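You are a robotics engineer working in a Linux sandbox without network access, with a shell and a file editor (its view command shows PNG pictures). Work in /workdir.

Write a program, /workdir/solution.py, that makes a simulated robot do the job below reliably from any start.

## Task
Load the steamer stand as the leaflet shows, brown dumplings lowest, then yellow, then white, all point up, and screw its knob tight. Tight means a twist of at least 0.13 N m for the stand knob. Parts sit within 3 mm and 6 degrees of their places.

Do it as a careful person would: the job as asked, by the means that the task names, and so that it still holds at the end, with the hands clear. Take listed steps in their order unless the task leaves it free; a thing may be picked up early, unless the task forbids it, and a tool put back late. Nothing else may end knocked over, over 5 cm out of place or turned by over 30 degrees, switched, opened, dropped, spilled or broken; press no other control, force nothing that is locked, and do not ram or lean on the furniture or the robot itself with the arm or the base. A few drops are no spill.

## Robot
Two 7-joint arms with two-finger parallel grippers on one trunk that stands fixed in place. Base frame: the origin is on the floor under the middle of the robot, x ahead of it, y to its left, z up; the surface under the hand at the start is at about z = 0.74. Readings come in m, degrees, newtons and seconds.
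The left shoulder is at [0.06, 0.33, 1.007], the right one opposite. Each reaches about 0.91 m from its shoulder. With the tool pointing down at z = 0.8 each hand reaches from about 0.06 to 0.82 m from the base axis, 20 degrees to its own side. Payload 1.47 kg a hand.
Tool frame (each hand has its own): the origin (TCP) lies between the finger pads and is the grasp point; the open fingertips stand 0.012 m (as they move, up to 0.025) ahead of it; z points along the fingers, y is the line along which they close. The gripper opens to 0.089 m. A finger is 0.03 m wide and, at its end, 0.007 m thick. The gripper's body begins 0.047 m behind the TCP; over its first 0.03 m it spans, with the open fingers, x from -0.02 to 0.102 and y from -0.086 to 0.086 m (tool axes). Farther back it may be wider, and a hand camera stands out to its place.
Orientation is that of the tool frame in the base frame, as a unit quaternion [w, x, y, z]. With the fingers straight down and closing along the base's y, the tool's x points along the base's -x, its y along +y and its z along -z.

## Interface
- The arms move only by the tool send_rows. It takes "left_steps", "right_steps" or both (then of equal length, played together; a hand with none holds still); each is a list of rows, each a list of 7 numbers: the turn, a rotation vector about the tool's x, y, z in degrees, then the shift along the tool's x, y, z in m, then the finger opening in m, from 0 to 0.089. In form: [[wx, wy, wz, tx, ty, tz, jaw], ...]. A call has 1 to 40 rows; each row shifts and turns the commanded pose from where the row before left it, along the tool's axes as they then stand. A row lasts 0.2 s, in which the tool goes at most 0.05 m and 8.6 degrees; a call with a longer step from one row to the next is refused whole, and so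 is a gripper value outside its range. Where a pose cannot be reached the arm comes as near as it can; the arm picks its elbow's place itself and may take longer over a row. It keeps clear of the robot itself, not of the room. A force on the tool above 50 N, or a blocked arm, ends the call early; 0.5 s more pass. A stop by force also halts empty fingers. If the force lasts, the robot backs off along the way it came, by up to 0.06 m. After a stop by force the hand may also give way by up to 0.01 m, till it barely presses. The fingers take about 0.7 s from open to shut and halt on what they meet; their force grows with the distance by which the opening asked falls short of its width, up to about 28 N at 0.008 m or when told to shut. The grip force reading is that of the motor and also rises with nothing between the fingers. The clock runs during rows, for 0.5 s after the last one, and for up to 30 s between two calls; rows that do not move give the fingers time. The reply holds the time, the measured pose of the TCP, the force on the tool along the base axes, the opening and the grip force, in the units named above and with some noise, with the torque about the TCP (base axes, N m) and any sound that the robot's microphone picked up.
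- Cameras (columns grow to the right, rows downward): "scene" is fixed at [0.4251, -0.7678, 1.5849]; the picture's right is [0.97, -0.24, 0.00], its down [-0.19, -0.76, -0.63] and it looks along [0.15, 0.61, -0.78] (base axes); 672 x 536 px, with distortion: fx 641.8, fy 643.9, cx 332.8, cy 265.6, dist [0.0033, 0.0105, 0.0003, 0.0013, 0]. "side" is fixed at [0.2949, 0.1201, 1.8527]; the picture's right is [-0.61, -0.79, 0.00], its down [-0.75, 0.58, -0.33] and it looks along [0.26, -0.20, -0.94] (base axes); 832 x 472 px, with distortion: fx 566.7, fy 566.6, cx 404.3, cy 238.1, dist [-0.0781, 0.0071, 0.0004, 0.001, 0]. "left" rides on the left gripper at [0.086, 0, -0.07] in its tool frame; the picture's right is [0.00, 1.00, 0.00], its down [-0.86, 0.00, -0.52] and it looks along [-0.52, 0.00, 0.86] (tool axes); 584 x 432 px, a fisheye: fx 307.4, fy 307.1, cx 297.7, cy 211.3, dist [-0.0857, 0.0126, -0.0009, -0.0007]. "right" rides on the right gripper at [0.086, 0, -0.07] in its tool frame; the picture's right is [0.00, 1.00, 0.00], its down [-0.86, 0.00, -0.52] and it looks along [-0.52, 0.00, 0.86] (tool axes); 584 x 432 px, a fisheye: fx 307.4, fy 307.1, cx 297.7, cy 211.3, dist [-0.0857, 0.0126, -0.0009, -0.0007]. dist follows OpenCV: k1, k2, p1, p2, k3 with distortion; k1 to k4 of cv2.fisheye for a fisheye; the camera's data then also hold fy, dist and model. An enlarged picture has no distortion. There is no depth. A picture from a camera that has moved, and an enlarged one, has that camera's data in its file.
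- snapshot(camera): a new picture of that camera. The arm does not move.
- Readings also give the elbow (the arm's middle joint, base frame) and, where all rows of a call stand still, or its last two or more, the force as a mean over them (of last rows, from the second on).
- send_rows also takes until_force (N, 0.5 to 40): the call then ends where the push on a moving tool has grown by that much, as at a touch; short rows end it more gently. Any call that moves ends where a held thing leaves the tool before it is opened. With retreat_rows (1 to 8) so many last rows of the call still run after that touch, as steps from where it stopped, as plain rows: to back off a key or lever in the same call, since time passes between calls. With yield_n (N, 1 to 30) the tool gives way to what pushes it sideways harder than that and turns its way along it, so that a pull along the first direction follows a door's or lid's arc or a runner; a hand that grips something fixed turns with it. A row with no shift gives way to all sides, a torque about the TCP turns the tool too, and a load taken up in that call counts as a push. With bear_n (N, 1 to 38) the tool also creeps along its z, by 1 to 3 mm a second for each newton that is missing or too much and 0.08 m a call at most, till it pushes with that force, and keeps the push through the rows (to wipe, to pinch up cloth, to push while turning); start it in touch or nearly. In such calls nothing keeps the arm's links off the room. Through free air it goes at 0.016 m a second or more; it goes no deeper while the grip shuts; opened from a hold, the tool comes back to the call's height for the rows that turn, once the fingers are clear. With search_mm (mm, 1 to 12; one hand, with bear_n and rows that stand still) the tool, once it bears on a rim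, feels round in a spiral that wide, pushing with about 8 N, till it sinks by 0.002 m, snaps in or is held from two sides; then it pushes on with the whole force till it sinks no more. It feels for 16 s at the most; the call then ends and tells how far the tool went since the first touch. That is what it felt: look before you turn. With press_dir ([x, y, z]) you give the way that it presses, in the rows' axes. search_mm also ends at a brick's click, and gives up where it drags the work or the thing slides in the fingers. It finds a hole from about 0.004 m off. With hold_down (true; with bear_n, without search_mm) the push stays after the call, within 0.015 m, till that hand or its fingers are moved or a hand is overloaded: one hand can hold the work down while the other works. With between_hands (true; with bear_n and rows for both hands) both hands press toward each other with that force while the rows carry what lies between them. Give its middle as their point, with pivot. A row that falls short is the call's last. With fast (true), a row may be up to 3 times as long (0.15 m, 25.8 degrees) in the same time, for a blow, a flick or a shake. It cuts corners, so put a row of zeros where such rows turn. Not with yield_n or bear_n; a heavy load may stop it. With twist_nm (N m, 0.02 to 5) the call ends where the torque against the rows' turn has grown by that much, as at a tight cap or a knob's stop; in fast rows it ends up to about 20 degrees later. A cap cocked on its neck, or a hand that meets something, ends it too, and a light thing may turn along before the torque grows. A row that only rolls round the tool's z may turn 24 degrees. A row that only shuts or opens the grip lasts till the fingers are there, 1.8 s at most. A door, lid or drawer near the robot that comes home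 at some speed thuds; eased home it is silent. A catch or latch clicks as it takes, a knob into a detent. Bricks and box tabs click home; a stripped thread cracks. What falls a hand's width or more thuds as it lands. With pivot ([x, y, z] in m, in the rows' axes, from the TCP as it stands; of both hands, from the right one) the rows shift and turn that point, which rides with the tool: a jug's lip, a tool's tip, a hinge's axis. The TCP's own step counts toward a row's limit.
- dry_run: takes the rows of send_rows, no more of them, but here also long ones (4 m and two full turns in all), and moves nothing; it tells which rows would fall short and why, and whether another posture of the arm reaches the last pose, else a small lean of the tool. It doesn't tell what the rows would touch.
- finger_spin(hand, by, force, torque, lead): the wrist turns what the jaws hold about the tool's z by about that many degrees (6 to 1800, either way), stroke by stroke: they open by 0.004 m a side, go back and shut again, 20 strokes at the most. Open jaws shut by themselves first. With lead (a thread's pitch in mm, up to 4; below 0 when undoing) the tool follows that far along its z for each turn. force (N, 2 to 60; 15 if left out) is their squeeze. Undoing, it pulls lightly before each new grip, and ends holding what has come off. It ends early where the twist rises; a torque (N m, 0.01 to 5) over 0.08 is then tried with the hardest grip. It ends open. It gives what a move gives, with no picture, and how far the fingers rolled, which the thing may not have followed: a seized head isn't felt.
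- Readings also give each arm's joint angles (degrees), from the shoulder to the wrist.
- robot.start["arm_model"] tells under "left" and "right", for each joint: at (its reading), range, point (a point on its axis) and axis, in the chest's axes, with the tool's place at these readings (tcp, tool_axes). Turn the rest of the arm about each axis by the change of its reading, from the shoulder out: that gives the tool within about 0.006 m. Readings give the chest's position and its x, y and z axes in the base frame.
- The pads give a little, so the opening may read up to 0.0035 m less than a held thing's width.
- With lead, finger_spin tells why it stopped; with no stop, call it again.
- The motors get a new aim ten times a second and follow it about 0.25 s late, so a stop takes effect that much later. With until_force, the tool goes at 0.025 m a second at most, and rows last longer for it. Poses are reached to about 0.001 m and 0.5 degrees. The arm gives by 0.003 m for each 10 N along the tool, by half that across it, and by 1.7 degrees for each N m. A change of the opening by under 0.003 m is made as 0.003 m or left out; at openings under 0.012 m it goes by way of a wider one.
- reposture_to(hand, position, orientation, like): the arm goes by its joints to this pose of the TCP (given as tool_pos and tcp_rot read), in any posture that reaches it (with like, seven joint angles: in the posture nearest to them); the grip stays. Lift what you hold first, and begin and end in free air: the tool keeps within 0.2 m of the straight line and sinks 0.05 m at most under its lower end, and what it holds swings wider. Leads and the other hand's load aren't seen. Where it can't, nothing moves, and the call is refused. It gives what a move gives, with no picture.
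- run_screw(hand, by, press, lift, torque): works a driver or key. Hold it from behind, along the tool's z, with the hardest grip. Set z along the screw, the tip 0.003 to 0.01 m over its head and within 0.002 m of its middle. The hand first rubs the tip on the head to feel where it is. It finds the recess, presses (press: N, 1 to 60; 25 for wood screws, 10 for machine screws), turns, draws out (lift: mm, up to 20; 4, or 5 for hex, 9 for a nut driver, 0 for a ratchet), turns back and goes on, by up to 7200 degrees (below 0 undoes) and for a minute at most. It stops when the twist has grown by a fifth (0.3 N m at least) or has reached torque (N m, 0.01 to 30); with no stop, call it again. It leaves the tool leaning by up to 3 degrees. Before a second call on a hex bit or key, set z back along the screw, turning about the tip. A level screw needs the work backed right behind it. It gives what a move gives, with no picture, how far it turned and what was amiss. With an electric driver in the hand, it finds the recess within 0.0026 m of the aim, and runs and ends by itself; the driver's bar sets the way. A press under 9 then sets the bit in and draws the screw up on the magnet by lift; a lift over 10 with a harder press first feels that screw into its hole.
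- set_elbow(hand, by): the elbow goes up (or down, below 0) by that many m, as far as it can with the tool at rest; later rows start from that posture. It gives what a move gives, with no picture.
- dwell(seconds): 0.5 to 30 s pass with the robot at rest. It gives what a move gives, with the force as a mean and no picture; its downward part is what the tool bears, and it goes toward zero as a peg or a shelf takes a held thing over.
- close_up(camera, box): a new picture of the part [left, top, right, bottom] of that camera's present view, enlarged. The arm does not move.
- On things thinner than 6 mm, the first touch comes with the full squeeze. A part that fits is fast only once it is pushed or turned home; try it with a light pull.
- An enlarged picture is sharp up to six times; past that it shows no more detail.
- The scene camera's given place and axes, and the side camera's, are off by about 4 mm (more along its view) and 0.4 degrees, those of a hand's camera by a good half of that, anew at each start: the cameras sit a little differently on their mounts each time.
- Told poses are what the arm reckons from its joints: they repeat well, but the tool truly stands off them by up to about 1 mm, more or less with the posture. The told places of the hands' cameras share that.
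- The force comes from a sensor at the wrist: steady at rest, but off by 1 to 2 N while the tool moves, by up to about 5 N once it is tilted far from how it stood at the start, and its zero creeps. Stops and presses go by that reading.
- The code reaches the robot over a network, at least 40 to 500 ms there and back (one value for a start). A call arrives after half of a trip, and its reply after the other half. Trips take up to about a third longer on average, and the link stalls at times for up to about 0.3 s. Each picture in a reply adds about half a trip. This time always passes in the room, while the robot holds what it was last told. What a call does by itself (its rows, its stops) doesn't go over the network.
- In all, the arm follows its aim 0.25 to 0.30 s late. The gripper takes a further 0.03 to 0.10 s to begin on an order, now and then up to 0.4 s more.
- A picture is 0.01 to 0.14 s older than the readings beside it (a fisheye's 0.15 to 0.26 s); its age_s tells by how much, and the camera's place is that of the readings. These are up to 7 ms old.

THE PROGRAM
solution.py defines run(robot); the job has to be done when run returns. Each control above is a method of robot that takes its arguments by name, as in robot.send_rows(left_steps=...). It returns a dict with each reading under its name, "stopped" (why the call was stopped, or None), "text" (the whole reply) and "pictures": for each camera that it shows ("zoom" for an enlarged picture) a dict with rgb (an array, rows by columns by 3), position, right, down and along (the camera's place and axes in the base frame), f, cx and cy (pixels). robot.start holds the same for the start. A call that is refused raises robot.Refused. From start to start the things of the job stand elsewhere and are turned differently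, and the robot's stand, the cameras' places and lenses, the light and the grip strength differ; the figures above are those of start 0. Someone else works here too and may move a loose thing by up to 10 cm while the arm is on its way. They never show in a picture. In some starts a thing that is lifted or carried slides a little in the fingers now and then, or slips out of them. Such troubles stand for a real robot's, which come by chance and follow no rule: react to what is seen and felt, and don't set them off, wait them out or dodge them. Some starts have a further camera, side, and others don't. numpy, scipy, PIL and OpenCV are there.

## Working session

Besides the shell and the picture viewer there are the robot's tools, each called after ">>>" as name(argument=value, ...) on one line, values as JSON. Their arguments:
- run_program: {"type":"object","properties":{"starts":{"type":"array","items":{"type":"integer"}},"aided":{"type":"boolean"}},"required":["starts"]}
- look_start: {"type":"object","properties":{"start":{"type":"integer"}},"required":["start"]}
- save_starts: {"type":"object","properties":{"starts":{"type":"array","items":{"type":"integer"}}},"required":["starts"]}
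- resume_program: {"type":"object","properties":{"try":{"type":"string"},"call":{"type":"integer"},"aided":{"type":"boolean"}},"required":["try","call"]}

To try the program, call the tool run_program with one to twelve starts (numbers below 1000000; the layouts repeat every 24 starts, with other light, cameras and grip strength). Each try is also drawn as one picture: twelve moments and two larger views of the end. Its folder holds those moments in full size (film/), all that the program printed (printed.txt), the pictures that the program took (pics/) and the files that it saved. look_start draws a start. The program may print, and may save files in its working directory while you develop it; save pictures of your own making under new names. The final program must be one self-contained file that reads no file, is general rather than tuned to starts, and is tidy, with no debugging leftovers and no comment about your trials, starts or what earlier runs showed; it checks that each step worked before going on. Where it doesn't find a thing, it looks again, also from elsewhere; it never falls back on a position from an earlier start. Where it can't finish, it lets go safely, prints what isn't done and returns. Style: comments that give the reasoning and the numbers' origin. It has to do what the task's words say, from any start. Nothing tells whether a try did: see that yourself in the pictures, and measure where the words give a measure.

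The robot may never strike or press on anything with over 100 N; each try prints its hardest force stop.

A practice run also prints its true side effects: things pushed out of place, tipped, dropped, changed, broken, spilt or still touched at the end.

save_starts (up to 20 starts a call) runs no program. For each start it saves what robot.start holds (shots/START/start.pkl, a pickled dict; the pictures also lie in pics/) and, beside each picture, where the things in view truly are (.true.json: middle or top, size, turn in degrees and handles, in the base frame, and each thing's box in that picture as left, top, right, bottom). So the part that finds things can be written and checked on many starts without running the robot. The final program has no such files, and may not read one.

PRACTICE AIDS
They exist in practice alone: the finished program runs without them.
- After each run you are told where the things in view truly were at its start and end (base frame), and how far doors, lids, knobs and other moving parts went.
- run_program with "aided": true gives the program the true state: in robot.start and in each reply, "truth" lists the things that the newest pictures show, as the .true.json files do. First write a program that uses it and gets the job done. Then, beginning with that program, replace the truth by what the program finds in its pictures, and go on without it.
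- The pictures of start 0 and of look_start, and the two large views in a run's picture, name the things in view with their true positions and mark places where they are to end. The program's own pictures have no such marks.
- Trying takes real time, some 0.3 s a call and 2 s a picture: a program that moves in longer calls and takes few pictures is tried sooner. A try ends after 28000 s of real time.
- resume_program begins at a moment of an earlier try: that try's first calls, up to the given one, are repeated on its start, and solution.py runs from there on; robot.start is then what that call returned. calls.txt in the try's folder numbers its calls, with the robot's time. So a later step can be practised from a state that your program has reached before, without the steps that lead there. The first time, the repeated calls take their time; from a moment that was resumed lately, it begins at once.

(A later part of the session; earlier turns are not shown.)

```bash
cd /workdir && sed -n 1,300p src/e_job.py
```

```text
class Job:
    def __init__(self, robot):
        self.robot = robot
        self.arms = self.left, self.right = Arm(robot, "left"), Arm(robot, "right")
        self.busy = None    # the arm that is not parked
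        self.scene = Scene()
        self.failures = 0   # of the present step
        self.dice = np.random.default_rng(0)

    # Getting about

    def routes(self, arm, goal):
        """The ways to a pose that clear everything and seem within reach, the lowest first:
        up, across and down, if need be by way of a point nearer the robot."""
        obstacles = self.scene.obstacles()
        start, gap = arm.pose, max(arm.gap, arm.jaw)
        if clearance(arm.balls(goal, arm.jaw, arm.load), obstacles) < -0.002:
            return
        strain = max(0.9, arm.strain(start), arm.strain(goal)) + 0.01
        for z, back in product(np.arange(min(start[0][2], goal[0][2]), 1.12, 0.02), (0, 0.05, 0.1, 0.15)):
            first, last = ((at_height(tcp, max(z, tcp[2])), axes) for tcp, axes in (start, goal))
            middle = moved(between(first, last, np.inf, np.inf, 2)[0], (-back, 0, 0))
            poses = [first] + between(first, middle, 0.015, 5) + between(middle, last, 0.015, 5)
            if (all(arm.strain(pose) < strain for pose in poses) and
                    all(clearance(arm.balls(pose, gap, arm.load), obstacles) > 0.01 for pose in poses)):
                yield [first, middle, last, goal] if back else [first, last, goal]

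    def try_routes(self, arm, goal, *onward, twist=0.95):
        """Takes the first route that the joints can follow, also on from the goal; tells whether there was one."""
        for route in islice(self.routes(arm, goal), 8):
            if arm.chain.follow(arm.joints, [arm.pose, *route, *onward])[0] < twist and arm.reaches(*route):
                arm.go(*route)
                return True
        return False

    def aloft(self, arm, pose):
        """A pose near the given one that is in easy reach, clear of the leaflet and so high over
        the rod that a move by the joints, which may sink by 5 cm, passes over everything."""
        way = pose[0] - arm.shoulder
        return at_height(arm.shoulder + min(apart(way, 0 * way), 0.66) * heading(bearing(way)), 1.02), pose[1]

    def rise(self, arm):
        """Goes aloft; another lean of the hand may spare the arm a twist on the way."""
        tcp, axes = self.aloft(arm, arm.pose)
        goals = [(tcp, axes)] + [(tcp, tool_axes(arm.azimuth, lean)) for lean in (25, 65, 5)]
        if arm.tcp[2] < 1 and not any(self.try_routes(arm, goal, twist=twist)
                                      for twist, goal in product((CALM, 0.95), goals)):
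            arm.go(moved(arm.pose, 0.04 * UP), (tcp, axes), step=0.01)

    def travel(self, arm, goal, *onward):
        """Goes to a pose on straight ways; if these or the ways onward would twist the arm,
        first by the joints to above it."""
        self.use(arm)
        if not self.try_routes(arm, goal, *onward, twist=CALM + 0.07 * bool(arm.load)):
            self.rise(arm)
            arm.reposture(self.aloft(arm, goal), goal, *onward)
            if not self.try_routes(arm, goal, *onward):
                raise Mishap(f"the {arm.side} hand finds no free way")

    def park(self, arm):
        side = np.sign(arm.shoulder[1])
        self.rise(arm)
        arm.reposture((np.array([0.48, 0.48 * side, 1.02]), tool_axes(20 * side, 35)))

    def use(self, arm):
        """Only one arm is over the table's middle at a time."""
        if self.busy not in (None, arm):
            self.park(self.busy)
        self.busy = arm

    def to_rod(self, arm, swing, load=None):
        """The azimuth from which to come to the rod, the wrist staying bent to the side of swing.
        A plate has to be turned to the stand's cups."""
        azimuth = bearing(self.scene.stand - arm.shoulder) + np.copysign(SWING, swing)
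        return azimuth + wrap(self.scene.cup - load.cup - azimuth, 120) if load and load.kind == "plate" else azimuth

    def best_way(self, ways, floor, room, without=None, load=None):
        """Of (arm, poses, gap, cost, answer), the cost and the answer of the way that is the
        least strained and the nearest to having that much room from all that is over floor."""
        obstacles = self.scene.obstacles(without)
        obstacles = obstacles[obstacles[:, 3] > floor + 0.0005]
        best = (np.inf, None)
        for arm, poses, gap, cost, answer in ways:
            strain = max(map(arm.strain, poses))
            cost += ((abs(arm.swing(poses[0])) - SWING) / 50) ** 2 + 2 * strain ** 2
            cost += max(self.failures - 1, 0) * 0.5 * self.dice.random()    # not the same way that failed twice
            if strain < 1 and cost < best[0]:
                free = min(clearance(arm.balls(pose, gap, load), obstacles) for pose in poses)
                cost += 6 * max(0, 1 - free / room) ** 2
                if free > -0.001 and cost < best[0]:
                    best = (cost, answer)
        return best

    # Looking

    def survey(self):
        """Looks down on the whole table with both hands; after a mishap, from somewhat elsewhere."""
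        views = []
        if self.busy is None:    # at the start both are over the table
            self.park(self.left)
            self.busy = self.right
        for arm, rows in ((self.left, (0.45, 0.66)), (self.right, (0.44, 0.55, 0.66))):
            self.use(arm)
            self.park(arm)
            side, arm.jaw = np.sign(arm.shoulder[1]), OPEN
            for x, y in [(x, 0.36) for x in rows] + [(x, 0.12) for x in rows[::-1]]:
                aside = self.dice.uniform((-0.03, -0.04, 0), (0.01, 0.04, 0)) * bool(self.failures)
                self.travel(arm, ((x, y * side, 1.01) + aside, tool_axes(0, 30)))
                if not arm.fitted:
                    arm.calibrate(self.robot.snapshot(camera=arm.side)["pictures"][arm.side])
                views.append(arm.look(np.array([x + 0.12, y * side, TRAY]), 0.18))
        if not self.scene.read(views):
            raise Mishap("the stand is not in sight")
        self.log("fitted", self.left.fitted, self.right.fitted, self.scene.bounds, len(self.scene.trays), self.scene.leaflet[[0, 42], :2] if len(self.scene.leaflet) else None)
        self.log("survey", self.scene.stand, [(part.kind[0], part.foot[:2], part.score) for part in self.scene.parts])

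    def see_stack(self, arm):
        """Finds the top plate from close by."""
        middle = at_height(self.scene.stand, self.scene.face)
        if not self.scene.find_stack([Patch(arm.look(middle - 0.02 * heading(arm.azimuth), 0.1), middle, 0.09)]):
            raise Mishap("the top plate is not where it was")
        self.log("stack", self.scene.stand, self.scene.cup)

    def see_load(self, arm):
        """Measures how the held part sits in the fingers, since it may have slid."""
        arm.load.foot[1] -= arm.load.middle[1]    # the pads have centred it
        view = arm.look(arm.held().middle, arm.load.radius + 0.015)
        held = arm.held()
        seen = find_near(view, held, 0.012, across=arm.axes[:, 1])
        self.log("load", arm.gap, arm.squeeze, held, seen)
        if seen is None or not arm.holds():
            raise Mishap(f"the {NAMES[held.kind]} is not seen in the fingers")
        if held.shape is DUMPLING and tilt_of(seen.axis) < 4:    # no more than the error of its measure
            seen.axis = held.axis
        arm.load = in_hand(seen, arm.pose)

    def look_down_on_stack(self, arm):
        arm.jaw, azimuth = 0.08, self.to_rod(arm, arm.swing(arm.pose))
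        self.travel(arm, corner_pose(at_height(self.scene.stand, ROD_TOP + 0.04), azimuth, 0.03))
        self.see_stack(arm)

    def look_round(self, arm, part):
        """Views of a part from its left, from above and from its right."""
        azimuth, views = bearing(part.foot - arm.shoulder), []
        self.use(arm)
        arm.jaw = 0.08
        for back, aside in ((0.13, 0.17), (0.03, 0), (0.13, -0.17)):
            place = at_height(part.foot + aside * heading(azimuth + 90) - back * heading(azimuth), 0.95)
            if any(self.try_routes(arm, (place - more * heading(azimuth), tool_axes(azimuth, 35)))
                   for more in (0, 0.1)):
                views.append(arm.look(part.middle, 0.06))
        lowest = at_height(part.middle, part.rings()[..., 2].min())
        return [view for view in views if not self.scene.hidden(view, lowest)]

    def off_cup(self, arm, colour, cup, doubt=1):
        """How far a dumpling stands from its cup's middle; endless unless it is point up. Its lean
        is good to 3 degrees from straight above, and to doubt times that from aside."""
        place = self.scene.cups()[cup]
        seen = find_near(arm.look(place + 0.01 * UP, 0.04), Part(colour, place), 0.012)
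        self.log("placed", seen, seen and seen.foot - place)
        return apart(seen.foot, place) if seen and tilt_of(seen.axis) < 3 + 3 * doubt else np.inf

    # Picking up and putting down

    def plan_grip(self, part, seat, arrivals):
        """The cost of picking a part up, and the best (arm, azimuth, lean, pose at its seat).
        For a dumpling, arrivals holds the azimuth from which each arm would come to the cup."""
        ways = []
        for arm, lean, swing in product(arrivals or self.arms, (45, 55), sorted(range(-85, 86, 10), key=abs)):
            azimuth = bearing(part.foot - arm.shoulder) + swing
            arrival = arrivals[arm] if arrivals else self.to_rod(arm, swing, replace(part, cup=part.cup - azimuth))
            pose, last = grip_pose(part, azimuth, lean), grip_pose(Part(part.kind, seat), arrival, lean)
            cost = 1.5 * (lean != 45) + 6 * ((arm is self.left) != (part.kind == "plate")) + 2 * arm.strain(last) ** 2
            cost += ((arm.swing(last) - swing) / 90) ** 2 + (arm.swing(last) * swing < 400)
            cost += 2 * (part.kind == "plate" and abs(wrap(part.cup - azimuth, 120)) > 42)    # its holes are to show
            ways.append((arm, [pose, moved(pose, HOVER)], part.shape.width + 0.016, cost, (arm, azimuth, lean, last)))
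        return self.best_way(ways, part.foot[2] + part.shape.grip, 0.008, part)

    def settle(self, part):
        """Puts a part on the surface under it, unless it plainly lies askew or higher."""
        floor = self.scene.floor(part.foot)
        if tilt_of(part.axis) < 5 and part.foot[2] - floor[2] < 0.005:
            part.foot, part.axis = floor, UP

    def fetch(self, kind, seat, arrivals=None):
        """Gives an arm that holds a part of that kind, in a posture that suits the way to its seat."""
        scene = self.scene
        parts = [part for part in scene.parts if part.kind == kind]
        for part in parts:
            self.settle(part)
        # The easiest one is taken, but a doubtful one last, and one that lies on another first.
        plans = [(*self.plan_grip(part, seat, arrivals), part) for part in parts]
        _, way, part = min(plans, key=lambda plan: plan[0] + 10 * max(0, 0.45 - scene.trust(plan[2]))
                           - 300 * max(0, plan[2].foot[2] - TRAY), default=(0, None, None))
        if way is None:
            raise Mishap(f"no {NAMES[kind]} is in sight and in reach")
        arm, azimuth, lean, last = way
        self.log("fetch", part, _, arm.side, azimuth, lean)
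        arm.jaw = part.shape.width + 0.025
        short = 0.055 * (kind == "plate") * heading(azimuth)    # or the fingers would hide its holes
        pose = grip_pose(part, azimuth, lean)
        high = last[0][2] + 0.04 if part.shape is DUMPLING else last[0][2] - seat[2] + ROD_TOP + 0.016
        across = [(at_height(tcp, high), axes) for tcp, axes in (pose, last)]
        self.travel(arm, moved(pose, HOVER - short), moved(pose, HOVER), pose, *across, last)
        seen = find_near(arm.look(part.middle, part.radius + 0.035), part, 0.015)
        self.log("examine", seen)
        if kind != "plate" and not (seen and seen.score > part.shape.sure and tilt_of(seen.axis) < 3):
            seen = self.set_right(arm, part)
        if seen is None:
            scene.missed.append(part.foot)
            raise Mishap(f"the {NAMES[kind]} is not where it was seen")
        part.foot, part.cup, part.axis = seen.foot, seen.cup, seen.axis if kind == "plate" else UP
        self.settle(part)
        self.pick(arm, part, grip_pose(part, azimuth, lean))
        return arm

    def pick(self, arm, part, pose):
        """Takes hold of a part from just above it and lifts it."""
        opening = arm.jaw = part.shape.width + 0.014
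        self.travel(arm, moved(pose, HOVER))
        arm.move(pose, step=0.005, until_force=4)
        self.log("lowered", arm.tcp - pose[0], arm.force)
        if np.linalg.norm(arm.tcp - pose[0]) < 0.003:
            arm.grip(part.shape.jaw)
            self.log("closed", arm.gap, arm.squeeze)
            arm.rest()    # fingers that have overshot on a soft dumpling come back, and may then hold nothing
        self.log("gripped", arm.tcp - pose[0], arm.gap, arm.squeeze)
        if abs(arm.gap - part.shape.width) > 0.004 or arm.squeeze < 0.5:
            arm.grip(opening)
            arm.move(moved(pose, HOVER), step=0.015)
            raise Mishap(f"the fingers did not get hold of the {NAMES[part.kind]}")
        arm.load, arm.source = in_hand(part, arm.pose), arm.pose
        self.scene.take_away(part)
        arm.go(moved(pose, HOVER), step=0.015)

    def let_go(self, arm, opening):
        arm.grip(arm.load.shape.width + opening)
        arm.load = None

    def put_down(self, arm, pose):
        """Sets the held part down among the loose ones."""
        kind = arm.load.kind
        if pose is not arm.source or apart(arm.tcp, pose[0]) > 0.005:
            self.travel(arm, moved(pose, HOVER))
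        arm.move(pose, step=0.005, until_force=4)
        self.let_go(arm, 0.014)
        self.scene.loose[kind] += 1
        arm.go(moved(pose, HOVER), step=0.015)

    def empty_hands(self):
        """Puts back what is held; what has been lost counts as loose again, too. A dumpling
        may still hang between fingers that no longer feel it, so it is always brought back."""
        for arm in self.arms:
            if arm.load and (arm.holds() or arm.load.shape is DUMPLING):
                self.put_down(arm, arm.source)
            elif arm.load:
                self.scene.loose[arm.load.kind] += 1
                arm.load = None

    def plan_turn(self, part, floor):
        """How to take a part across its axis so that leaning the hand stands it up:
        (arm, pose, the lean at which to set it down). Between the leans of -35 and 65 degrees
        neither the camera nor the gripper's body comes lower than the fingertips. Beside a
        tray's rim, the fingers may stay over it, if the part's middle does so too."""
        ways, leans = [], range(-35, 66, 5)
        point = part.foot + 0.01 * part.axis
        for arm, swing, lean in product(self.arms, range(-120, 121, 8), (-35, -25, 0, 25, 45, 55, 65)):
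            axes = tool_axes(bearing(part.foot - arm.shoulder) + swing, lean)
            axis = axes.T @ part.axis
            if abs(axis[1]) < 0.7:    # from up to 45 degrees, the closing pads turn it in line
                rest, last = min((tilt_of(tool_axes(0, last) @ axis), last) for last in leans)
                cost = min(rest, 70) / 8 + 30 * axis[1] ** 2 + 2 * (arm is self.left) + (last < 0)
                for extra, lowest in enumerate([floor] + [RIM + MM] * int(floor < RIM < point[2] - MM)):
                    pose = point - (finger_reach(part.shape.width) - 0.009) * axes[:, 2], axes
                    pose = over(pose, lowest, part.shape.width)
                    ways.append((arm, [pose, moved(pose, HOVER)], part.shape.width + 0.016, cost + 3 * extra,
                                 (arm, pose, last)))
        return self.best_way(sorted(ways, key=lambda way: way[3]), floor, 0.005, part)[1]

    def plan_setting_down(self, arm, lean):
        """The pose in which the held part rests on a free spot, or None."""
        ways = []
        for (spot, cost), swing in product(self.scene.free_spots(), (0, -35, 35)):
            axes = tool_axes(bearing(spot - arm.shoulder) + swing, lean)
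            pose = resting(arm.load.kind, spot, axes @ arm.load.axis).foot - axes @ arm.load.foot, axes
            pose = over(pose, spot[2], arm.gap)
            ways.append((arm, [pose], arm.gap + 0.016, cost + 3 * apart(spot, arm.tcp), pose))
        return self.best_way(sorted(ways, key=lambda way: way[3]), TRAY, 0.015, load=arm.load)[1]

    def set_right(self, arm, part):
        """Looks at a doubtful part from several sides. Gives it if it stands upright on the
        table after all, and None if it is not there. A part that is toppled, or astray on the
        plate, is stood on a free spot, and the step has to begin again."""
        scene = self.scene
        floors = scene.face - np.linspace(CUP_DEPTH, 0, 3) if scene.on_plate(part) else [scene.floor(part.middle)[2]]
        views = self.look_round(arm, part)
        seen = find_pose(views, part, floors) if views else None
        self.log("pose", seen, seen and bearing(seen.axis), len(views))
```

```bash
cd /workdir && sed -n 300,580p src/e_job.py
```

```text
        self.log("pose", seen, seen and bearing(seen.axis), len(views))
        if seen is None or (tilt_of(seen.axis) < 1 and not scene.on_plate(part)):
            return seen
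        part.foot, part.axis = seen.foot, seen.axis
        way = self.plan_turn(part, floors[-1])
        if way is None:
            raise Mishap(f"a fallen {NAMES[part.kind]} is out of reach")
        arm, pose, lean = way
        self.log("turn", arm.side, bearing(pose[1][:, 1]) + 90, 180 - tilt_of(pose[1][:, 2]), lean)
        self.pick(arm, part, pose)
        self.put_down(arm, self.plan_setting_down(arm, lean) or pose)
        raise Mishap(f"a fallen {NAMES[part.kind]} had to be set right")

    def clear_up(self):
        """Deals with the parts that have fallen onto the plate, or are known to lie."""
        scene, arm = self.scene, self.right
        for part in scene.parts:
            if part.kind != "plate" and (scene.on_plate(part) or tilt_of(part.axis) > 45):
                cup = int(apart(scene.cups(), part.middle).argmin()) if scene.plates else None
                if scene.on_plate(part) and part.kind == COLOURS[scene.plates - 1] and cup not in scene.filled:
                    self.look_down_on_stack(arm)
                    if self.off_cup(arm, part.kind, cup, doubt=3) < PLAY:
                        scene.take_away(part)
                        scene.filled.add(cup)
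                        continue
                if self.set_right(arm, part) is None:
                    scene.missed.append(part.foot)
                    scene.seen.remove(part)

    # Loading the stand

    def feel_in(self, arm):
        """Eases the held part's bore over the rod's tip; tells whether it went. Their chamfers catch
        2.5 mm of error, if the hand yields to their push. Each blocked step adds some 1.5 N."""
        idle = arm.force
        for _ in range(12):
            push = arm.force - idle
            self.log("feel", arm.held().foot[2] - ROD_TOP, push)
            if push[2] > 9 or arm.held().foot[2] < ROD_TOP - 0.005:
                break
            arm.move(moved(arm.pose, MM * (0.4 * (push[2] > 1.5) * at_height(push, 0) - 1.5 * UP)))
        return arm.held().foot[2] < ROD_TOP - 0.005

    def thread(self, arm, seat):
        """Lowers the held part over the rod till its underside rests at the height seat."""
        scene = self.scene
        azimuth = self.to_rod(arm, arm.swing(arm.pose), arm.load)
        short = (arm.load.radius + 0.018) * heading(azimuth)    # so that the rod shows beyond it
        for _ in range(2):
            above = holding(arm.load, at_height(scene.stand, ROD_TOP + 0.016), azimuth)
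            self.travel(arm, moved(above, -short), above, moved(above, (seat - ROD_TOP - 0.016) * UP))
            self.see_load(arm)
            if arm.load.kind == "plate":
                azimuth += wrap(scene.cup - arm.load.cup - azimuth, 120)
            top = at_height(scene.stand, ROD_TOP)
            top, score = find_rod(arm.look(top, 0.02), top, 0.008)
            self.log("rod", top - scene.stand, score)
            if score < 0.22:
                raise Mishap("the rod is not where it was")
            scene.stand = at_height(top, TABLE)
            above = holding(arm.load, top + 0.016 * UP, azimuth)
            arm.go(above, step=0.02)
            arm.move(moved(above, -0.014 * UP), step=0.004, until_force=8)    # takes out what the long step missed
            self.log("over", arm.tcp - above[0], turn_between(above[1], arm.axes))
            if not arm.holds():
                break
            if self.feel_in(arm):
                # A snug bore binds at 3 N now and then, so only 8 N count as a touch.
                arm.move(moved(arm.pose, (seat - 0.009 - arm.held().foot[2]) * UP), step=0.005, until_force=8)
                early = arm.held().foot[2] - seat    # by as much as it has slid down in the fingers
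                self.log("seat", early, arm.force, arm.gap)
                if -0.005 < early < 0.011 or not arm.holds():    # if it slips out now, the rod leads it home
                    return
            arm.move((at_height(arm.tcp, above[0][2] + 0.01), arm.axes), step=0.01)
        raise Mishap(f"the {NAMES[arm.load.kind]} did not go down the rod")

    def withdraw(self, arm):
        self.let_go(arm, 0.01)
        arm.move(moved(arm.pose, 0.01 * UP - 0.03 * arm.axes[:, 2]), step=0.015)

    def add_plate(self):
        scene = self.scene
        if not scene.plates:    # one cup toward the right shoulder puts all three in that hand's reach
            scene.cup = bearing(self.right.shoulder - scene.stand)
        seat = BOSS + STOREY * scene.plates
        arm = self.fetch("plate", at_height(scene.stand, seat))
        # Up first: held by its short hub alone, it is not to pass low over the other plates.
        self.travel(arm, moved(arm.pose, (ROD_TOP + 0.016 - arm.held().foot[2]) * UP))
        self.thread(arm, seat)
        # It may have turned in the fingers on its way down; the cups are to be one above another.
        seen = find_near(arm.look(arm.held().middle, 0.08), arm.held(), 0.012)
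        self.log("turned", seen and wrap(scene.cup - seen.cup, 120), seen)
        if seen and 1 < abs(error := wrap(scene.cup - seen.cup, 120)) < 20:
            rod, spin = arm.held().foot, turn(error * UP)
            arm.move((rod + spin @ (arm.tcp - rod) + 0.5 * MM * UP, spin @ arm.axes))
        scene.plates, scene.filled = scene.plates + 1, set()
        self.withdraw(arm)

    def cup_poses(self, load, cup, azimuth):
        """For a held dumpling: as deep in a cup as the fingers can go, above that, and the way
        back to where the plate can be seen."""
        pose = over(holding(load, self.scene.cups()[cup] + MM * UP, azimuth), self.scene.face, DUMPLING.width)
        return [pose] + [moved(pose, 0.035 * UP - back * heading(azimuth)) for back in np.linspace(0, 0.05, 6)]

    def plan_cup(self, arm, cup):
        """The azimuth from which a dumpling, as the arm holds it or will, best gets past the rod
        and the other dumplings; None if there is none."""
        sample, ways = Part("white", np.zeros(3)), []
        load = arm.load or in_hand(sample, grip_pose(sample, 0))
        for swing in sorted(range(-90, 91, 5), key=abs):
            azimuth = bearing(self.scene.cups()[cup] - arm.shoulder) + swing
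            cost = 0.5 * bool(arm.load and swing * arm.swing(arm.pose) < 0)
            ways.append((arm, self.cup_poses(load, cup, azimuth), 0.036, cost, azimuth))
        return self.best_way(ways, self.scene.face, 0.0045, load=load)[1]

    def add_dumpling(self, colour):
        scene = self.scene
        cup = max({0, 1, 2} - scene.filled, key=lambda k: apart(scene.cups()[k], self.right.shoulder))
        arrivals = {arm: azimuth for arm in self.arms if (azimuth := self.plan_cup(arm, cup)) is not None}
        if not arrivals:
            raise Mishap("a cup is out of reach")
        arm = self.fetch(colour, scene.cups()[cup], arrivals)
        azimuth = self.plan_cup(arm, cup) or arrivals[arm]
        self.log("cup", wrap(azimuth - bearing(scene.stand - arm.shoulder)), wrap(bearing(scene.stand - scene.cups()[cup]) - azimuth))
        pose, above, *_, before = self.cup_poses(arm.load, cup, azimuth)
        self.travel(arm, before, above, pose)
        self.see_load(arm)
        self.see_stack(arm)
        pose, above, *_, before = self.cup_poses(arm.load, cup, azimuth)
        arm.go(before, above, step=0.02)
        arm.move(pose, step=0.004, until_force=3)
        self.log("down", arm.tcp - pose[0], arm.gap, arm.squeeze)
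        if np.linalg.norm(arm.tcp - pose[0]) > 0.008:
            raise Mishap("something is in the way to the cup")
        arm.grip(0.033)    # just over its width, so that the pads guide its last 9 mm of fall
        self.log("fell", _rel(arm, colour), arm.gap, arm.squeeze)
        self.let_go(arm, 0.007)
        arm.move(above, step=0.01)
        off = self.off_cup(arm, colour, cup)
        if 0.0016 < off < PLAY:    # it bounces toward one finger or the other, so they can centre it
            arm.move(pose, step=0.004, until_force=3)
            arm.grip(0.031)
            self.log("nudge", _rel(arm, colour), arm.gap, arm.squeeze)
            arm.grip(0.037)
            arm.move(above, step=0.01)
            off = self.off_cup(arm, colour, cup)
        if off > PLAY:
            scene.loose[colour] += 1
            raise Mishap(f"a {NAMES[colour]} does not sit right")
        scene.filled.add(cup)
        arm.go(before, step=0.02)

    def fill_plate(self, colour):
        scene = self.scene
        while len(scene.filled) < 3:
            self.add_dumpling(colour)
            self.failures = 0
        self.look_down_on_stack(self.right)    # the last chance to mend what the next plate covers
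        for cup in range(3):
            if self.off_cup(self.right, colour, cup, doubt=3) > PLAY:
                scene.filled.remove(cup)
                scene.loose[colour] += 1
        if len(scene.filled) < 3:
            raise Mishap(f"a {NAMES[colour]} has been disturbed")

    def add_sleeve(self):
        seat = self.scene.face + 0.010
        arm = self.fetch("sleeve", at_height(self.scene.stand, seat))
        self.thread(arm, seat)
        self.withdraw(arm)

    def add_knob(self):
        if not self.scene.knob_on:
            arm = self.fetch("knob", at_height(self.scene.stand, KNOB_REST))
            self.thread(arm, KNOB_REST)
            self.withdraw(arm)
            self.scene.knob_on = True
        self.tighten(min(self.arms, key=lambda arm: apart(arm.shoulder, self.scene.stand)))

    # Screwing the knob down

    def tighten(self, arm):
        scene = self.scene
        self.look_down_on_stack(arm)
        knob = Part("knob", at_height(scene.stand, KNOB_REST))
        knob = find_near(arm.look(knob.middle, 0.04), knob, 0.008)
        self.log("knob", knob, scene.stand)
        if knob is None:
            scene.knob_on, scene.loose["knob"] = False, 1
            raise Mishap("the knob is not on the rod")
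        arm.jaw, tcp = 0.044, knob.foot + 0.024 * UP    # the fingertips end just over its underside
        straight = bearing(tcp - arm.shoulder)
        self.travel(arm, (tcp + 0.05 * UP, tool_axes(straight, 0)),
                    *[(tcp, tool_axes(straight + roll, 0)) for roll in (0, 140, 0, -140)])
        arm.go((tcp, arm.axes), step=0.01, until_force=8)
        for stroke in range(14):    # the thread has 6.5 turns of 1 mm, and a stroke makes three quarters of one
            arm.roll(-140 - arm.rolled, 23)
            arm.go((tcp, arm.axes))
            idle, start = arm.torque[2], arm.rolled
            arm.grip(0)
            if not arm.gap > 0.026:
                arm.grip(0.044)
                raise Mishap("the fingers did not get hold of the knob")
            # 5 N start the thread; up to 14 N then keep the stand from turning along when the knob seats.
            depth = min(3 + 1.5 * stroke, 9) * MM
            arm.press(depth)
            seated = not arm.roll(140 - start, 20, 0.0008, twist_nm=0.08)
            tcp = tcp - (arm.rolled - start) / 360 * MM * UP
            self.log("stroke", arm.rolled, arm.gap, arm.force, arm.torque[2], idle, _yaw(arm))
            if not seated:    # a stop takes the push off by itself
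                arm.press(-depth)
            tight = seated and self.last_twist(arm, idle)
            arm.grip(0.044)
            if tight:
                arm.go(moved(arm.pose, 0.06 * UP))
                return arm.roll(-arm.rolled, 23)
        raise Mishap("the knob does not come tight")

    def last_twist(self, arm, idle):
        """Turns the seated knob on till it resists with 0.24 N m, well over the 0.13 asked for
        and the readings' noise of 0.02; tells whether the wrist's range sufficed. The twist grows
        by 0.02 N m for each 4 degrees, and each 10 N of push hold the stand against 0.23 N m."""
        depth, twists = 0.010, [0, 0]
        arm.press(depth)
        while arm.rolled < 165 and np.mean(twists[-2:]) < 0.24 and len(twists) < 90:
            more = MM * (arm.force[2] < 18 and depth < 0.02)
            arm.press(more, 4)
            depth += more
            twists.append(arm.torque[2] - idle)
        self.log("twists", twists, arm.force, _yaw(arm))
        arm.press(-depth)
        return np.mean(twists[-2:]) >= 0.24

    # The whole

    def attempt(self, step, *arguments):
        """Does a step; after a mishap, begins it again with empty hands and a new look at everything."""
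        self.failures = 0
        while self.failures < 12:
            try:
                if self.failures or self.scene.stand is None:
                    self.empty_hands()
                    self.survey()
                    self.clear_up()
                return step(*arguments)
            except (Mishap, self.robot.Refused) as why:
                print(f"Looking again: {why}.")
                self.log("MISHAP", why)
                self.failures += 1
        raise Stuck

    def run(self):
        steps = [step for colour in COLOURS for step in (
            (f"the plate for the {colour} dumplings", self.add_plate),
            (f"the {colour} dumplings", self.fill_plate, colour),
            (f"the sleeve over the {colour} dumplings", self.add_sleeve))] + [("the knob", self.add_knob)]
        try:
            while steps:
                self.attempt(*steps[0][1:])
                del steps[0]
            print("The stand is loaded and its knob is tight.")
        except Stuck:
            print("Not done:", ", ".join(step[0] for step in steps) + ".")
        try:
            self.empty_hands()
            self.use(None)
        except (Mishap, self.robot.Refused) as why:
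            print(f"The hands are not parked: {why}.")


def run(robot):
    Job(robot).run()
```

```bash
cd /workdir && cat src/d_scene.py; cat exp/log.py exp/r1.py; cat t47.py; cat ed.py build.sh
```

```text
def posts(points, radius, top):
    """Obstacles are upright cylinders that stand on the table: rows of x, y, radius, top."""
    points = np.atleast_2d(points)
    return np.column_stack(np.broadcast_arrays(points[:, 0], points[:, 1], radius, top))


def clearance(balls, obstacles):
    """The least distance of balls (rows of x, y, z, radius) from obstacles, up to 5 cm."""
    low, high = (balls[:, :3] - balls[:, 3:]).min(0) - 0.05, (balls[:, :3] + balls[:, 3:]).max(0) + 0.05
    near = obstacles[(obstacles[:, 3] > low[2]) & np.all(obstacles[:, :2] + obstacles[:, 2:3] > low[:2], 1)
                     & np.all(obstacles[:, :2] - obstacles[:, 2:3] < high[:2], 1)]
    balls = balls[balls[:, 2] - balls[:, 3] < near[:, 3].max(initial=0) + 0.05]
    beside = cdist(balls[:, :2], near[:, :2]) - near[:, 2]
    above = balls[:, 2:3] - near[:, 3]
    gaps = np.hypot(np.maximum(beside, 0), np.maximum(above, 0)) + np.minimum(np.maximum(beside, above), 0)
    return (gaps - balls[:, 3:]).min(initial=0.05)


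class Scene:
    """What is known of the table."""

    def __init__(self):
        self.bounds, self.trays = None, []
        self.rims = self.leaflet = np.zeros((0, 4))    # as obstacles
        self.stand = None   # the rod's foot
        self.plates = 0     # how many are on the rod
        self.cup = None     # the bearing of one of their cups
        self.filled = set()     # which cups of the top plate hold a dumpling
        self.knob_on = False
        self.loose = {**dict.fromkeys(SHAPES, 3), "knob": 1}    # how many of each must lie about
        self.seen = []      # whatever looked like a loose part, the surest first
        self.missed = []    # places at which a close look found nothing

    @property
    def face(self):
        """The height of the top plate's face."""
        return BOSS + FACE + STOREY * (self.plates - 1)

    @property
    def parts(self):
        """The loose parts: of each kind the surest, as many as there must be."""
        return [part for kind, count in self.loose.items()
                for part in [part for part in self.seen if part.kind == kind][:count]]

    def take_away(self, part):
        self.seen.remove(part)
        self.loose[part.kind] -= 1

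    def cups(self):
        return at_height(self.stand, self.face - CUP_DEPTH) + CUP_OUT * heading(self.cup + np.arange(0, 360, 120))

    def floor(self, point):
        """The point of the table or the tray under that point."""
        inside = any(cv2.pointPolygonTest(corners, (float(point[0]), float(point[1])), False) > 0
                     for corners in self.trays)
        return at_height(point, TRAY if inside else TABLE)

    def on_plate(self, part):
        return self.plates and apart(part.middle, self.stand) < 0.066

    def obstacles(self, without=None):
        found = [self.rims, self.leaflet]
        for part in self.parts + [Part("white", self.cups()[k]) for k in self.filled]:
            if part is not without:
                found += [posts(ring.mean(0), radius * MM + MM, ring[:, 2].max() + MM)
                          for ring, (radius, _) in zip(part.rings(), part.shape.profile)]
        if self.stand is not None:
            found += [posts(self.stand, 0.003, ROD_TOP), posts(self.stand, 0.06, TRAY + 0.003),
                      posts(self.stand, 0.015, ROD_TOP + 0.02 if self.knob_on else BOSS)]
        if self.plates:
            found += [posts(self.stand, 0.065, self.face), posts(self.stand, 0.008, self.face + 0.01),
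                      posts(self.stand + 0.064 * heading(np.arange(0, 360, 3)), 0.001, self.face + 0.003)]
        return np.vstack(found)

    def hidden(self, view, point):
        """Whether the leaflet, whose drawings look like parts, or the stand is in the way."""
        screens = self.leaflet
        if not self.plates or apart(point, self.stand) > 0.06 or point[2] < self.face - 0.01:
            screens = np.vstack([screens, posts(self.stand, 0.06, self.face + 0.015 if self.plates else BOSS + 0.005)])
        sight = np.linspace(point + 0.012 * UP, view.place, 60)
        return clearance(np.column_stack([sight, np.zeros(60)]), screens) < 0

    def find_furniture(self, views):
        self.bounds, self.trays = find_table(views), find_trays(views)
        self.rims = np.vstack([posts(np.linspace(a, b, 80), 0.003, RIM) for corners in self.trays
                               for a, b in zip(corners, np.roll(corners, 1, 0))] + [np.zeros((0, 4))])
        foot = find_leaflet(views)
        if foot is not None:    # a tent 0.19 deep and 0.265 high, whose front rises at 60 degrees
            back = heading(bearing(foot[1] - foot[0]) - 90)
            self.leaflet = np.vstack([posts(np.linspace(*foot, 43) + depth * back, 0.008,
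                                            TABLE + min(0.015 + 1.73 * depth, 0.27))
                                      for depth in np.arange(0, 0.2, 0.012)])

    def find_stack(self, patches):
        """Looks for the top plate in patches at its height; tells whether it was there."""
        found = [plate for patch in patches for plate in find_plates(patch)
                 if abs(plate.foot[2] + FACE - self.face) < 0.007 and apart(plate.foot, self.stand) < 0.125]
        if found:
            plate = max(found, key=lambda plate: plate.score)
            self.stand = at_height(plate.foot, TABLE)
            self.cup += wrap(plate.cup - self.cup, 120)
        return bool(found)

    def find_bare_stand(self, patches, plates):
        """Looks for the stand's round foot; tells whether it was there."""
        found = [peak for patch in patches for peak in patch.peaks(patch.roundness(0.0595, least=0.8), 0.5, 0.05)
                 if all(apart(peak[0], plate.foot) > 0.06 for plate in plates)]
        if found:
            self.stand = at_height(max(found, key=lambda peak: peak[1])[0], TABLE)
        return bool(found)

    def search(self, views, places, kinds, axes=(UP,)):
        """Whatever looks like a part of these shapes, with one of these axes, within 3 cm of
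        these places. A part's look changes with the line of sight, so it is drawn anew for each."""
        found = []
        for place in places:
            near = [view for view in views if view.sample(ring_of(place, 0, 0.04), view.free).mean() > 0.3
                    and not self.hidden(view, place)]
            near = sorted(near, key=lambda view: apart(view.place, place))[:4]
            patches = [Patch(view, place + 0.013 * UP, 0.06, 1400) for view in near]
            for kind, axis in product(kinds, axes) if near else ():
                for part in match(patches, resting(kind, place, axis), 0.031, least=1.4):
                    if part.score > 0.17 and bool(self.on_plate(part)) == (place[2] > RIM):
                        found += [replace(part, kind=kind) for kind in kinds_for(near, part)]
        known = [self.stand] + [self.cups()[cup] for cup in self.filled]
        return [part for part in found if apart(part.middle, known).min() > 0.017]

    def keep(self, found):
        """Keeps the surest of the parts that claim one place."""
        self.seen = []
        for part in sorted(found, key=lambda part: (part.kind != "plate", -self.trust(part))):
            if all(apart(part.middle, other.middle) > (0.06 if other.kind == "plate" else 0.022)
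                   for other in self.seen):
                self.seen.append(part)

    def trust(self, part):
        return part.score * 0.7 ** sum(apart(part.foot, place) < 0.012 for place in self.missed)

    def read(self, views):
        """Finds everything in views of the whole table; tells whether the stand was there."""
        def patches(z, scale=None):
            return [Patch(view, at_height(view.aim, z), 0.24, scale) for view in views]

        self.find_furniture(views)
        plates = [plate for patch in patches(TRAY + FACE) for plate in find_plates(patch)]
        if not (self.find_stack(patches(self.face)) if self.plates
                else self.find_bare_stand(patches(TRAY, 800), plates)):
            return False
        plates = [plate for plate in plates if apart(plate.foot, self.stand) > 0.03]
        squares = product(*[np.arange(low + 0.01, high + 0.01, 0.06) for low, high in self.bounds.T])
        table, top = [self.floor(square) for square in squares], []
        if self.plates:
            top = list(at_height(self.stand, self.face - 0.006) + 0.04 * heading(self.cup + np.arange(0, 360, 60)))
        self.keep(plates + self.search(views, table + top, ("white", "sleeve", "knob")))
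        # On the table a toppled dumpling or knob still passes for an upright one, but not so
        # a sleeve, nor a dumpling in a cup.
        for kinds, places in ((("sleeve",), table + top), (COLOURS, top)):
            sure = [part.kind for part in self.seen if self.trust(part) > 0.3]
            if any(sure.count(kind) < self.loose[kind] for kind in kinds):
                azimuths = np.arange(0, 360 if kinds is COLOURS else 180, 22.5)
                self.keep(self.seen + self.search(views, places, kinds[:1], leaning(90, azimuths)))
        return True

    def free_spots(self):
        """Places on the table's front half with room for a small part, and a cost for each:
        it is best where much is free and a tray's rim would stop what rolls."""
        obstacles, found = self.obstacles(), []
        (front, right), (_, left) = self.bounds
        for spot in product(np.arange(front + 0.06, 0.7, 0.025), np.arange(right + 0.08, left - 0.08, 0.025)):
            spot = self.floor(spot)
            room = clearance(np.array([[*spot, 0]]), obstacles)
            if room > 0.028:
                found.append((spot, 60 * (0.05 - room) + (spot[2] == TABLE)))
        return found

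import pickle as _pk, sys as _sys, time as _tm
_N=[0]; _TAG=['']; _TR=[[]]; _F=open('log.txt','w'); _C=[0,0.0]
def _fmt(x):
    if isinstance(x,Part): return '<%s %s s%.2f tilt%.1f%s%s>'%(x.kind,_fmt(x.foot),x.score,tilt_of(x.axis),' cup%.1f'%x.cup if x.kind=='plate' else '',' c%.2f'%x.clear if hasattr(x,'clear') else '')
    if isinstance(x,(np.ndarray,list,tuple)): return '['+' '.join(_fmt(v) for v in x)+']'
    if isinstance(x,(float,np.floating)): return '%.4f'%x if abs(x)<2 else '%.1f'%x
    return str(x)[:90]
def _log(*a):
    _F.write('%d %.0fs v%d '%(_C[0],_C[1],_N[0])+' '.join(_fmt(x) for x in a)+'\n'); _F.flush()
def _near(P):
    T=[t for t in _TR[0] if apart(t['centre'],P)<.03 and 'stand'!=t['name'][-5:]]
    return min(T,key=lambda t:np.linalg.norm(np.array(t['centre'])-P)) if T else None
def _jlog(self,*a):
    ex=[]
    for x in a:
        if isinstance(x,Part) and a[0] in('examine','placed','load','knob','pose','turned'):
            c=x.middle; t=_near(c)
            ex=['| truth',t['name'],np.round((c-t['centre'])*1e3,1).tolist().__str__(),'tilt',t['tilt']] if t else []
    _log(*a,*ex)
Job.log=_jlog
class log: colours=(); clear=0
_fn=find_near
def find_near(view,part,within,across=None):
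    log.clear=0; r=_fn(view,part,within,across)
    if part.kind!='plate':
        _log('near',_sys._getframe(1).f_code.co_name,part.kind,r is not None,[r.score if r else 0.],log.colours,float(log.clear))
    return r
_look=Arm.look
def _logged(self,point,half):
    v=_look(self,point,half); _N[0]+=1
    tag=_TAG[0] or _sys._getframe(1).f_code.co_name
    rd={k:x for k,x in self.reply.items() if k not in('pictures','text','truth')}
    _pk.dump(dict(picture=v.picture,place=v.place,axes=v.axes,tcp=self.tcp,R=self.axes,gap=self.gap,read=rd,truth=_TR[0],point=point,half=half,side=self.side,mount=self.mount,load=self.load and dict(vars(self.load))),open('v%03d_%s.pkl'%(_N[0],tag),'wb'))
    return v
Arm.look=_logged
_ARMS=[]; _LAST=[None]; _ai=Arm.__init__
def _init(s,*a): _ai(s,*a); _ARMS.append(s)
Arm.__init__=_init
class _Spy:
    def __init__(s,r): s.r=r; s.start=r.start; s.Refused=r.Refused
    def __getattr__(s,n):
        def f(**k):
            r=getattr(s.r,n)(**k); _C[0]+=1; _C[1]=r.get('time_s',_C[1])
            _LAST[0]=r.get('truth') or _LAST[0]
            if n in('close_up','snapshot'): _TR[0]=r.get('truth',[])
            if r.get('stopped') and 'as much as was asked' not in r['stopped']: _log('STOPPED',r['stopped'][:90],r['stopped'][90:180])
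            for a in _ARMS:
                if a.load and n=='send_rows' and r.get('truth') and a.jaw<.031:
                    w,x,y,z=r[a.side+'_tcp_rot']; R=Rotation.from_quat([x,y,z,w]).as_matrix(); t=np.array(r[a.side+'_tool_pos'])
                    c=t+R@a.load.middle
                    T=[u for u in r['truth'] if a.load.kind in u['name'] and 'stand' not in u['name']]
                    if T:
                        u=min(T,key=lambda u:np.linalg.norm(u['centre']-c)); e=(u['centre']-c)*1e3
                        if np.linalg.norm(e)>3.5 or u['tilt']>5: _log('SLID',a.load.kind,np.round(e).tolist().__str__(),'tilt',u['tilt'],'at',t,r[a.side+'_finger_gap'],r[a.side+'_finger_force'])
            for key in r:
                if 'sound' in key or 'heard' in key or 'short' in key: _F.write('%d KEY %s %s %s\n'%(_C[0],key,r['text'][29:170].replace('\n',';') if n=='dry_run' else r[key],[np.round(a.joints).astype(int).tolist() for a in _ARMS if a.side+'_steps' in k] if n=='dry_run' else ''))
            return r
        return f
_run=run
def run(robot):
    try: _run(_Spy(robot))
    finally:
        _log('END cpu %.0f'%_tm.process_time())
        if _LAST[0]: _pk.dump(_LAST[0],open('last_truth.pk','wb'))
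def _rel(a,c):
    T=[t for t in a.reply.get('truth',[]) if c in t['name']]
    if not T: return None
    p=a.tcp+a.axes@(-.015,0,finger_reach(a.gap)); t=min(T,key=lambda t:np.linalg.norm(t['centre']-p)); e=(t['centre']-p)*1e3
    return '(%.1f %.1f %.1f) tilt%d'%(e@heading(a.azimuth),e@heading(a.azimuth+90),e[2],t['tilt'])
def _yaw(a): return [t['yaw'] for t in a.reply.get('truth',[]) if t['name'].endswith('stand')]

_run3=run
def run(robot):
    print(sorted(k for k in robot.start), list(robot.start.get('pictures',{})))
    st=robot.start
    pics=dict(st.get('pictures') or {})
    for h in('left','right'): pics[h]=robot.snapshot(camera=h)['pictures'][h]
    st['pictures']=pics
    _run3(robot)
from dev import *
import os
def errs(T):
    P=[t for t in T if 'plate' in t['name']]; out={}
    for t in T:
        if 'dumpling' not in t['name']: continue
        c=np.array(t['centre']); p=[p for p in P if apart(p['centre'],c)<.05 and 0<c[2]-p['centre'][2]<.012]
        if not p: continue
        p=p[0]; cups=np.array(p['centre'])+CUP_OUT*heading(p['yaw']+90+np.arange(0,360,120)); k=apart(cups,c).argmin()
        b=bearing(cups[k]-p['centre']); e=(c-cups[k])*1e3
        out[t['name'][0],int(round(wrap(b-95)/120))]=(e@heading(b),e@heading(b+90),t['tilt'])
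    return out
allf=[]
for run in sorted(glob.glob('runs/'+sys.argv[1])):
    H={}
    for f in sorted(glob.glob(run+'/v*.pkl')):
        d=pickle.load(open(f,'rb'))
        for k,e in errs(d['truth']).items(): H.setdefault(k,[]).append((f[len(run)+1:-4],e))
    F=errs(pickle.load(open(run+'/last_truth.pk','rb')))
    print(run)
    for k,h in H.items():
        E=np.array([e[:2] for _,e in h]); last=np.array(F[k][:2]) if k in F else E[-1]
        allf.append(np.r_[E[:3].mean(0),E[-4:].mean(0),last])
        if max(np.hypot(*last),np.hypot(*E[-4:].mean(0)))>2.1: print('  ',k,'end',last.round(1),' '.join('%s:%.0f,%.0f'%(n[1:9],*e[:2]) for n,e in h[:3]+h[3::max(1,len(h)//6)]))
A=np.array(allf); print(len(A),'mean',A.mean(0).round(2),'std',A.std(0).round(2)); print(np.sort(np.hypot(A[:,0],A[:,1]))[-14:].round(1)); print(np.sort(np.hypot(A[:,2],A[:,3]))[-14:].round(1))
def sub(f,a,b):
    f='/workdir/src/'+f+'.py'; s=open(f).read(); assert s.count(a)==1,(f,a,s.count(a)); open(f,'w').write(s.replace(a,b))
def cut(f,a,z,b):
    """replace from marker a up to (not including) marker z"""
    f='/workdir/src/'+f+'.py'; s=open(f).read(); assert s.count(a)==1,(f,a,s.count(a)); i=s.index(a); j=s.index(z,i+1); open(f,'w').write(s[:i]+b+s[j:])
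#!/bin/sh
cd /workdir; cat src/a_head.py src/b_view.py src/c_find.py src/d_scene.py src/d_arm.py src/e_job.py > all.py
if [ "$1" = dev ]; then cat all.py exp/log.py > solution.py; else grep -v '^ *self\.log(\|^ *log\.[a-z]* = ' all.py > solution.py; fi
[ -n "$2" ] && cat $2 >> solution.py
python3 -c "import ast;ast.parse(open('solution.py').read())"; wc -l solution.py
```

```bash
cd /workdir && grep -n "knob\|stroke\|twists" runs/044_start74/log.txt | cut -c1-420 | tail -24; python3 t47.py '044_*'; sed -n '510,530p' runs/044_start74/calls.txt | cut -c1-200
```

```text
276:485 835s v93 fetch <knob [0.7531 -0.3036 0.7440] s0.50 tilt0.0> 0.0125 right -22.8 45
277:488 840s v94 near fetch knob True [0.5108] [-0.0964 -0.0215 0.2256 0.5298] 0.0000
278:488 840s v94 examine <knob [0.7528 -0.3022 0.7440] s0.51 tilt0.0>
282:497 854s v95 near see_load knob True [0.4362] [-0.0964 -0.0215 0.2256 0.5298] 0.0000
283:497 854s v95 load 0.0297 28.2 <knob [0.6318 0.0671 0.9130] s1.00 tilt0.3> <knob [0.6318 0.0669 0.9130] s0.44 tilt0.3> | truth white dumpling [-2.3, 14.9, 67.0] tilt 0
294:515 880s v98 near tighten knob True [0.2803] [-0.0304 0.0253 0.1220 0.1883] 0.0000
295:515 880s v98 knob <knob [0.6651 0.0733 0.8910] s0.28 tilt0.0> [0.6656 0.0732 0.7400] | truth spacer sleeve [1.1, 1.3, 30.0] tilt 0
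296:526 904s v98 stroke 123.6 0.0297 [-2.2 -0.7000 5.0] 0.0300 0.0000 [-93.0]
297:533 918s v98 stroke 123.6 0.0297 [-3.8 -0.4000 7.7] 0.0200 0.0100 [-93.0]
298:540 933s v98 stroke 123.5 0.0297 [-3.3 -0.2000 8.6] 0.0000 0.0000 [-93.0]
299:547 946s v98 stroke 124.3 0.0293 [-5.8 1.8000 11.4] 0.0300 0.0000 [-93.0]
300:554 960s v98 stroke 123.6 0.0297 [-6.4 1.9000 12.7] 0.0300 0.0100 [-93.0]
301:561 975s v98 stroke 123.5 0.0297 [-7.0 1.7000 12.9] 0.0200 0.0000 [-93.0]
302:568 990s v98 stroke 123.4 0.0297 [-6.1 2.3 12.7] 0.0200 0.0100 [-93.0]
303:575 1006s v98 stroke 124.0 0.0293 [1.0000 1.6000 8.3] 0.0400 0.0000 [-95.0]
305:582 1019s v98 stroke -78.6 0.0297 [-0.5000 -0.3000 0.8000] -0.0300 0.0000 [-97.0]
306:601 1049s v98 twists [0 0 0.1000 0.1200 0.1300 0.2100 0.2000 0.2300 0.2300 0.1900 0.1700 0.1300 0.1200 0.1100 0.1600 0.2700 0.1800 0.2200 0.2300 0.2900] [-0.7000 -0.2000 12.0] [-100.0]
runs/044_start72
runs/044_start73
   ('y', 0) end [-2.2 -1.3] 043_off_:-2,-1 044_off_:-1,-0 045_fetc:-1,-0 046_see_:-1,-0 053_see_:-1,-0 060_fetc:-1,-0 067_off_:-3,-1 074_see_:-3,-1 081_see_:-3,-1
runs/044_start74
   ('y', -1) end [-3.7 -0.1] 052_off_:-1,-1 053_off_:-1,-1 054_fetc:-1,-1 055_see_:-1,-1 062_see_:-1,-1 069_fetc:-1,-1 076_off_:-2,-0 083_see_:-2,-0 090_see_:-2,-0 097_see_:-1,-1
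   ('y', 1) end [ 2.8 -1.8] 061_off_:1,-0 062_see_:1,-0 063_off_:1,-0 064_off_:1,-0 070_see_:1,-0 076_off_:1,-0 082_see_:1,-0 088_off_:1,-0 094_fetc:1,-0
   ('w', -1) end [-2.  1.] 080_off_:1,1 081_fetc:1,1 082_see_:1,1 083_see_:1,1 086_off_:1,1 089_fetc:1,1 092_see_:1,1 095_see_:1,2 098_tigh:1,2
runs/044_start75
   ('b', 1) end [1.9 1. ] 026_off_:-0,1 027_see_:-0,1 028_off_:-0,1 029_off_:-0,1 038_fetc:1,2 047_see_:1,2 056_thre:1,2 065_fetc:0,2 074_off_:0,2 083_see_:1,1
   ('y', -1) end [ 2.7 -2. ] 045_off_:1,-0 046_fetc:1,-0 047_see_:1,-0 048_see_:1,-0 054_fetc:1,-0 060_add_:1,-1 066_see_:1,-1 072_off_:1,-1 078_see_:1,-1 084_tigh:1,-0
   ('w', 0) end [-2.4 -1.2] 064_off_:-1,-1 065_fetc:-1,-1 066_see_:-1,-1 067_see_:-1,-1 070_see_:-1,-1 073_see_:-1,-1 076_off_:-1,-1 079_thre:-1,-1 082_thre:-1,-1
   ('w', -1) end [ 2.2 -0.5] 068_off_:1,1 069_fetc:1,1 070_see_:1,1 071_see_:1,1 073_see_:1,1 075_off_:1,1 077_fetc:1,1 079_thre:1,1 081_see_:1,0 083_see_:1,1
   ('w', 1) end [0.5 1.9] 072_off_:1,2 073_see_:1,2 074_off_:1,2 075_off_:1,2 077_fetc:1,2 079_thre:1,2 081_see_:2,2 083_see_:1,2
runs/044_start76
runs/044_start77
   ('w', 1) end [-3.7  1.3] 099_off_:-4,-0 100_off_:-3,1 101_see_:-3,1 102_off_:-3,1 104_off_:-3,1 106_see_:-3,1 108_fetc:-3,1 110_look:-3,1 112_see_:-3,1 114_see_:-4,1
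runs/044_start80
   ('y', 1) end [1.8 0.8] 050_off_:2,2 051_see_:2,2 052_off_:2,2 053_off_:2,2 059_see_:2,2 065_off_:2,2 071_fetc:2,2 077_off_:2,2 083_see_:2,1
   ('w', -1) end [0.8 1.2] 070_off_:1,1 071_fetc:1,1 072_see_:1,1 073_see_:1,1 075_see_:1,1 077_off_:1,1 079_fetc:1,1 081_thre:1,1 083_see_:1,1 085_see_:2,2
runs/044_start81
   ('w', -1) end [-2.   0.9] 067_off_:-1,-0 068_fetc:-1,-0 069_see_:-1,-0 070_see_:-1,-0 073_see_:-1,-0 076_see_:-1,-0 079_off_:-1,-0 082_thre:-1,-0 085_fetc:-1,-0 088_see_:-1,-0
   ('w', 0) end [-2.2  0.7] 071_off_:-2,-0 072_fetc:-2,-0 073_see_:-2,-0 074_see_:-2,-0 077_off_:-2,-0 080_fetc:-2,-0 083_see_:-2,-0 086_see_:-2,-0 089_tigh:-1,1
72 mean [0.08 0.26 0.08 0.17 0.06 0.21] std [1.06 1.04 1.09 0.97 1.32 0.99]
[1.9 1.9 1.9 1.9 2.  2.  2.  2.  2.  2.  2.2 2.3 2.3 3.7]
[1.8 1.9 1.9 1.9 1.9 1.9 1.9 2.  2.1 2.2 2.3 2.7 2.8 4. ]
510 872.1 s send_rows
511 874.6 s reposture_to
512 875.1 s dry_run
513 879.9 s send_rows
514 880.1 s close_up
515 880.6 s close_up
516 882.1 s dry_run
517 884.5 s send_rows
518 887.3 s reposture_to
519 887.7 s dry_run
520 889.7 s send_rows
521 892.8 s send_rows
522 895.0 s send_rows
523 896.3 s send_rows
524 898.0 s send_rows
525 899.5 s send_rows
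526 903.6 s send_rows
527 905.1 s send_rows
528 906.3 s send_rows
529 909.5 s send_rows
530 910.9 s send_rows
```

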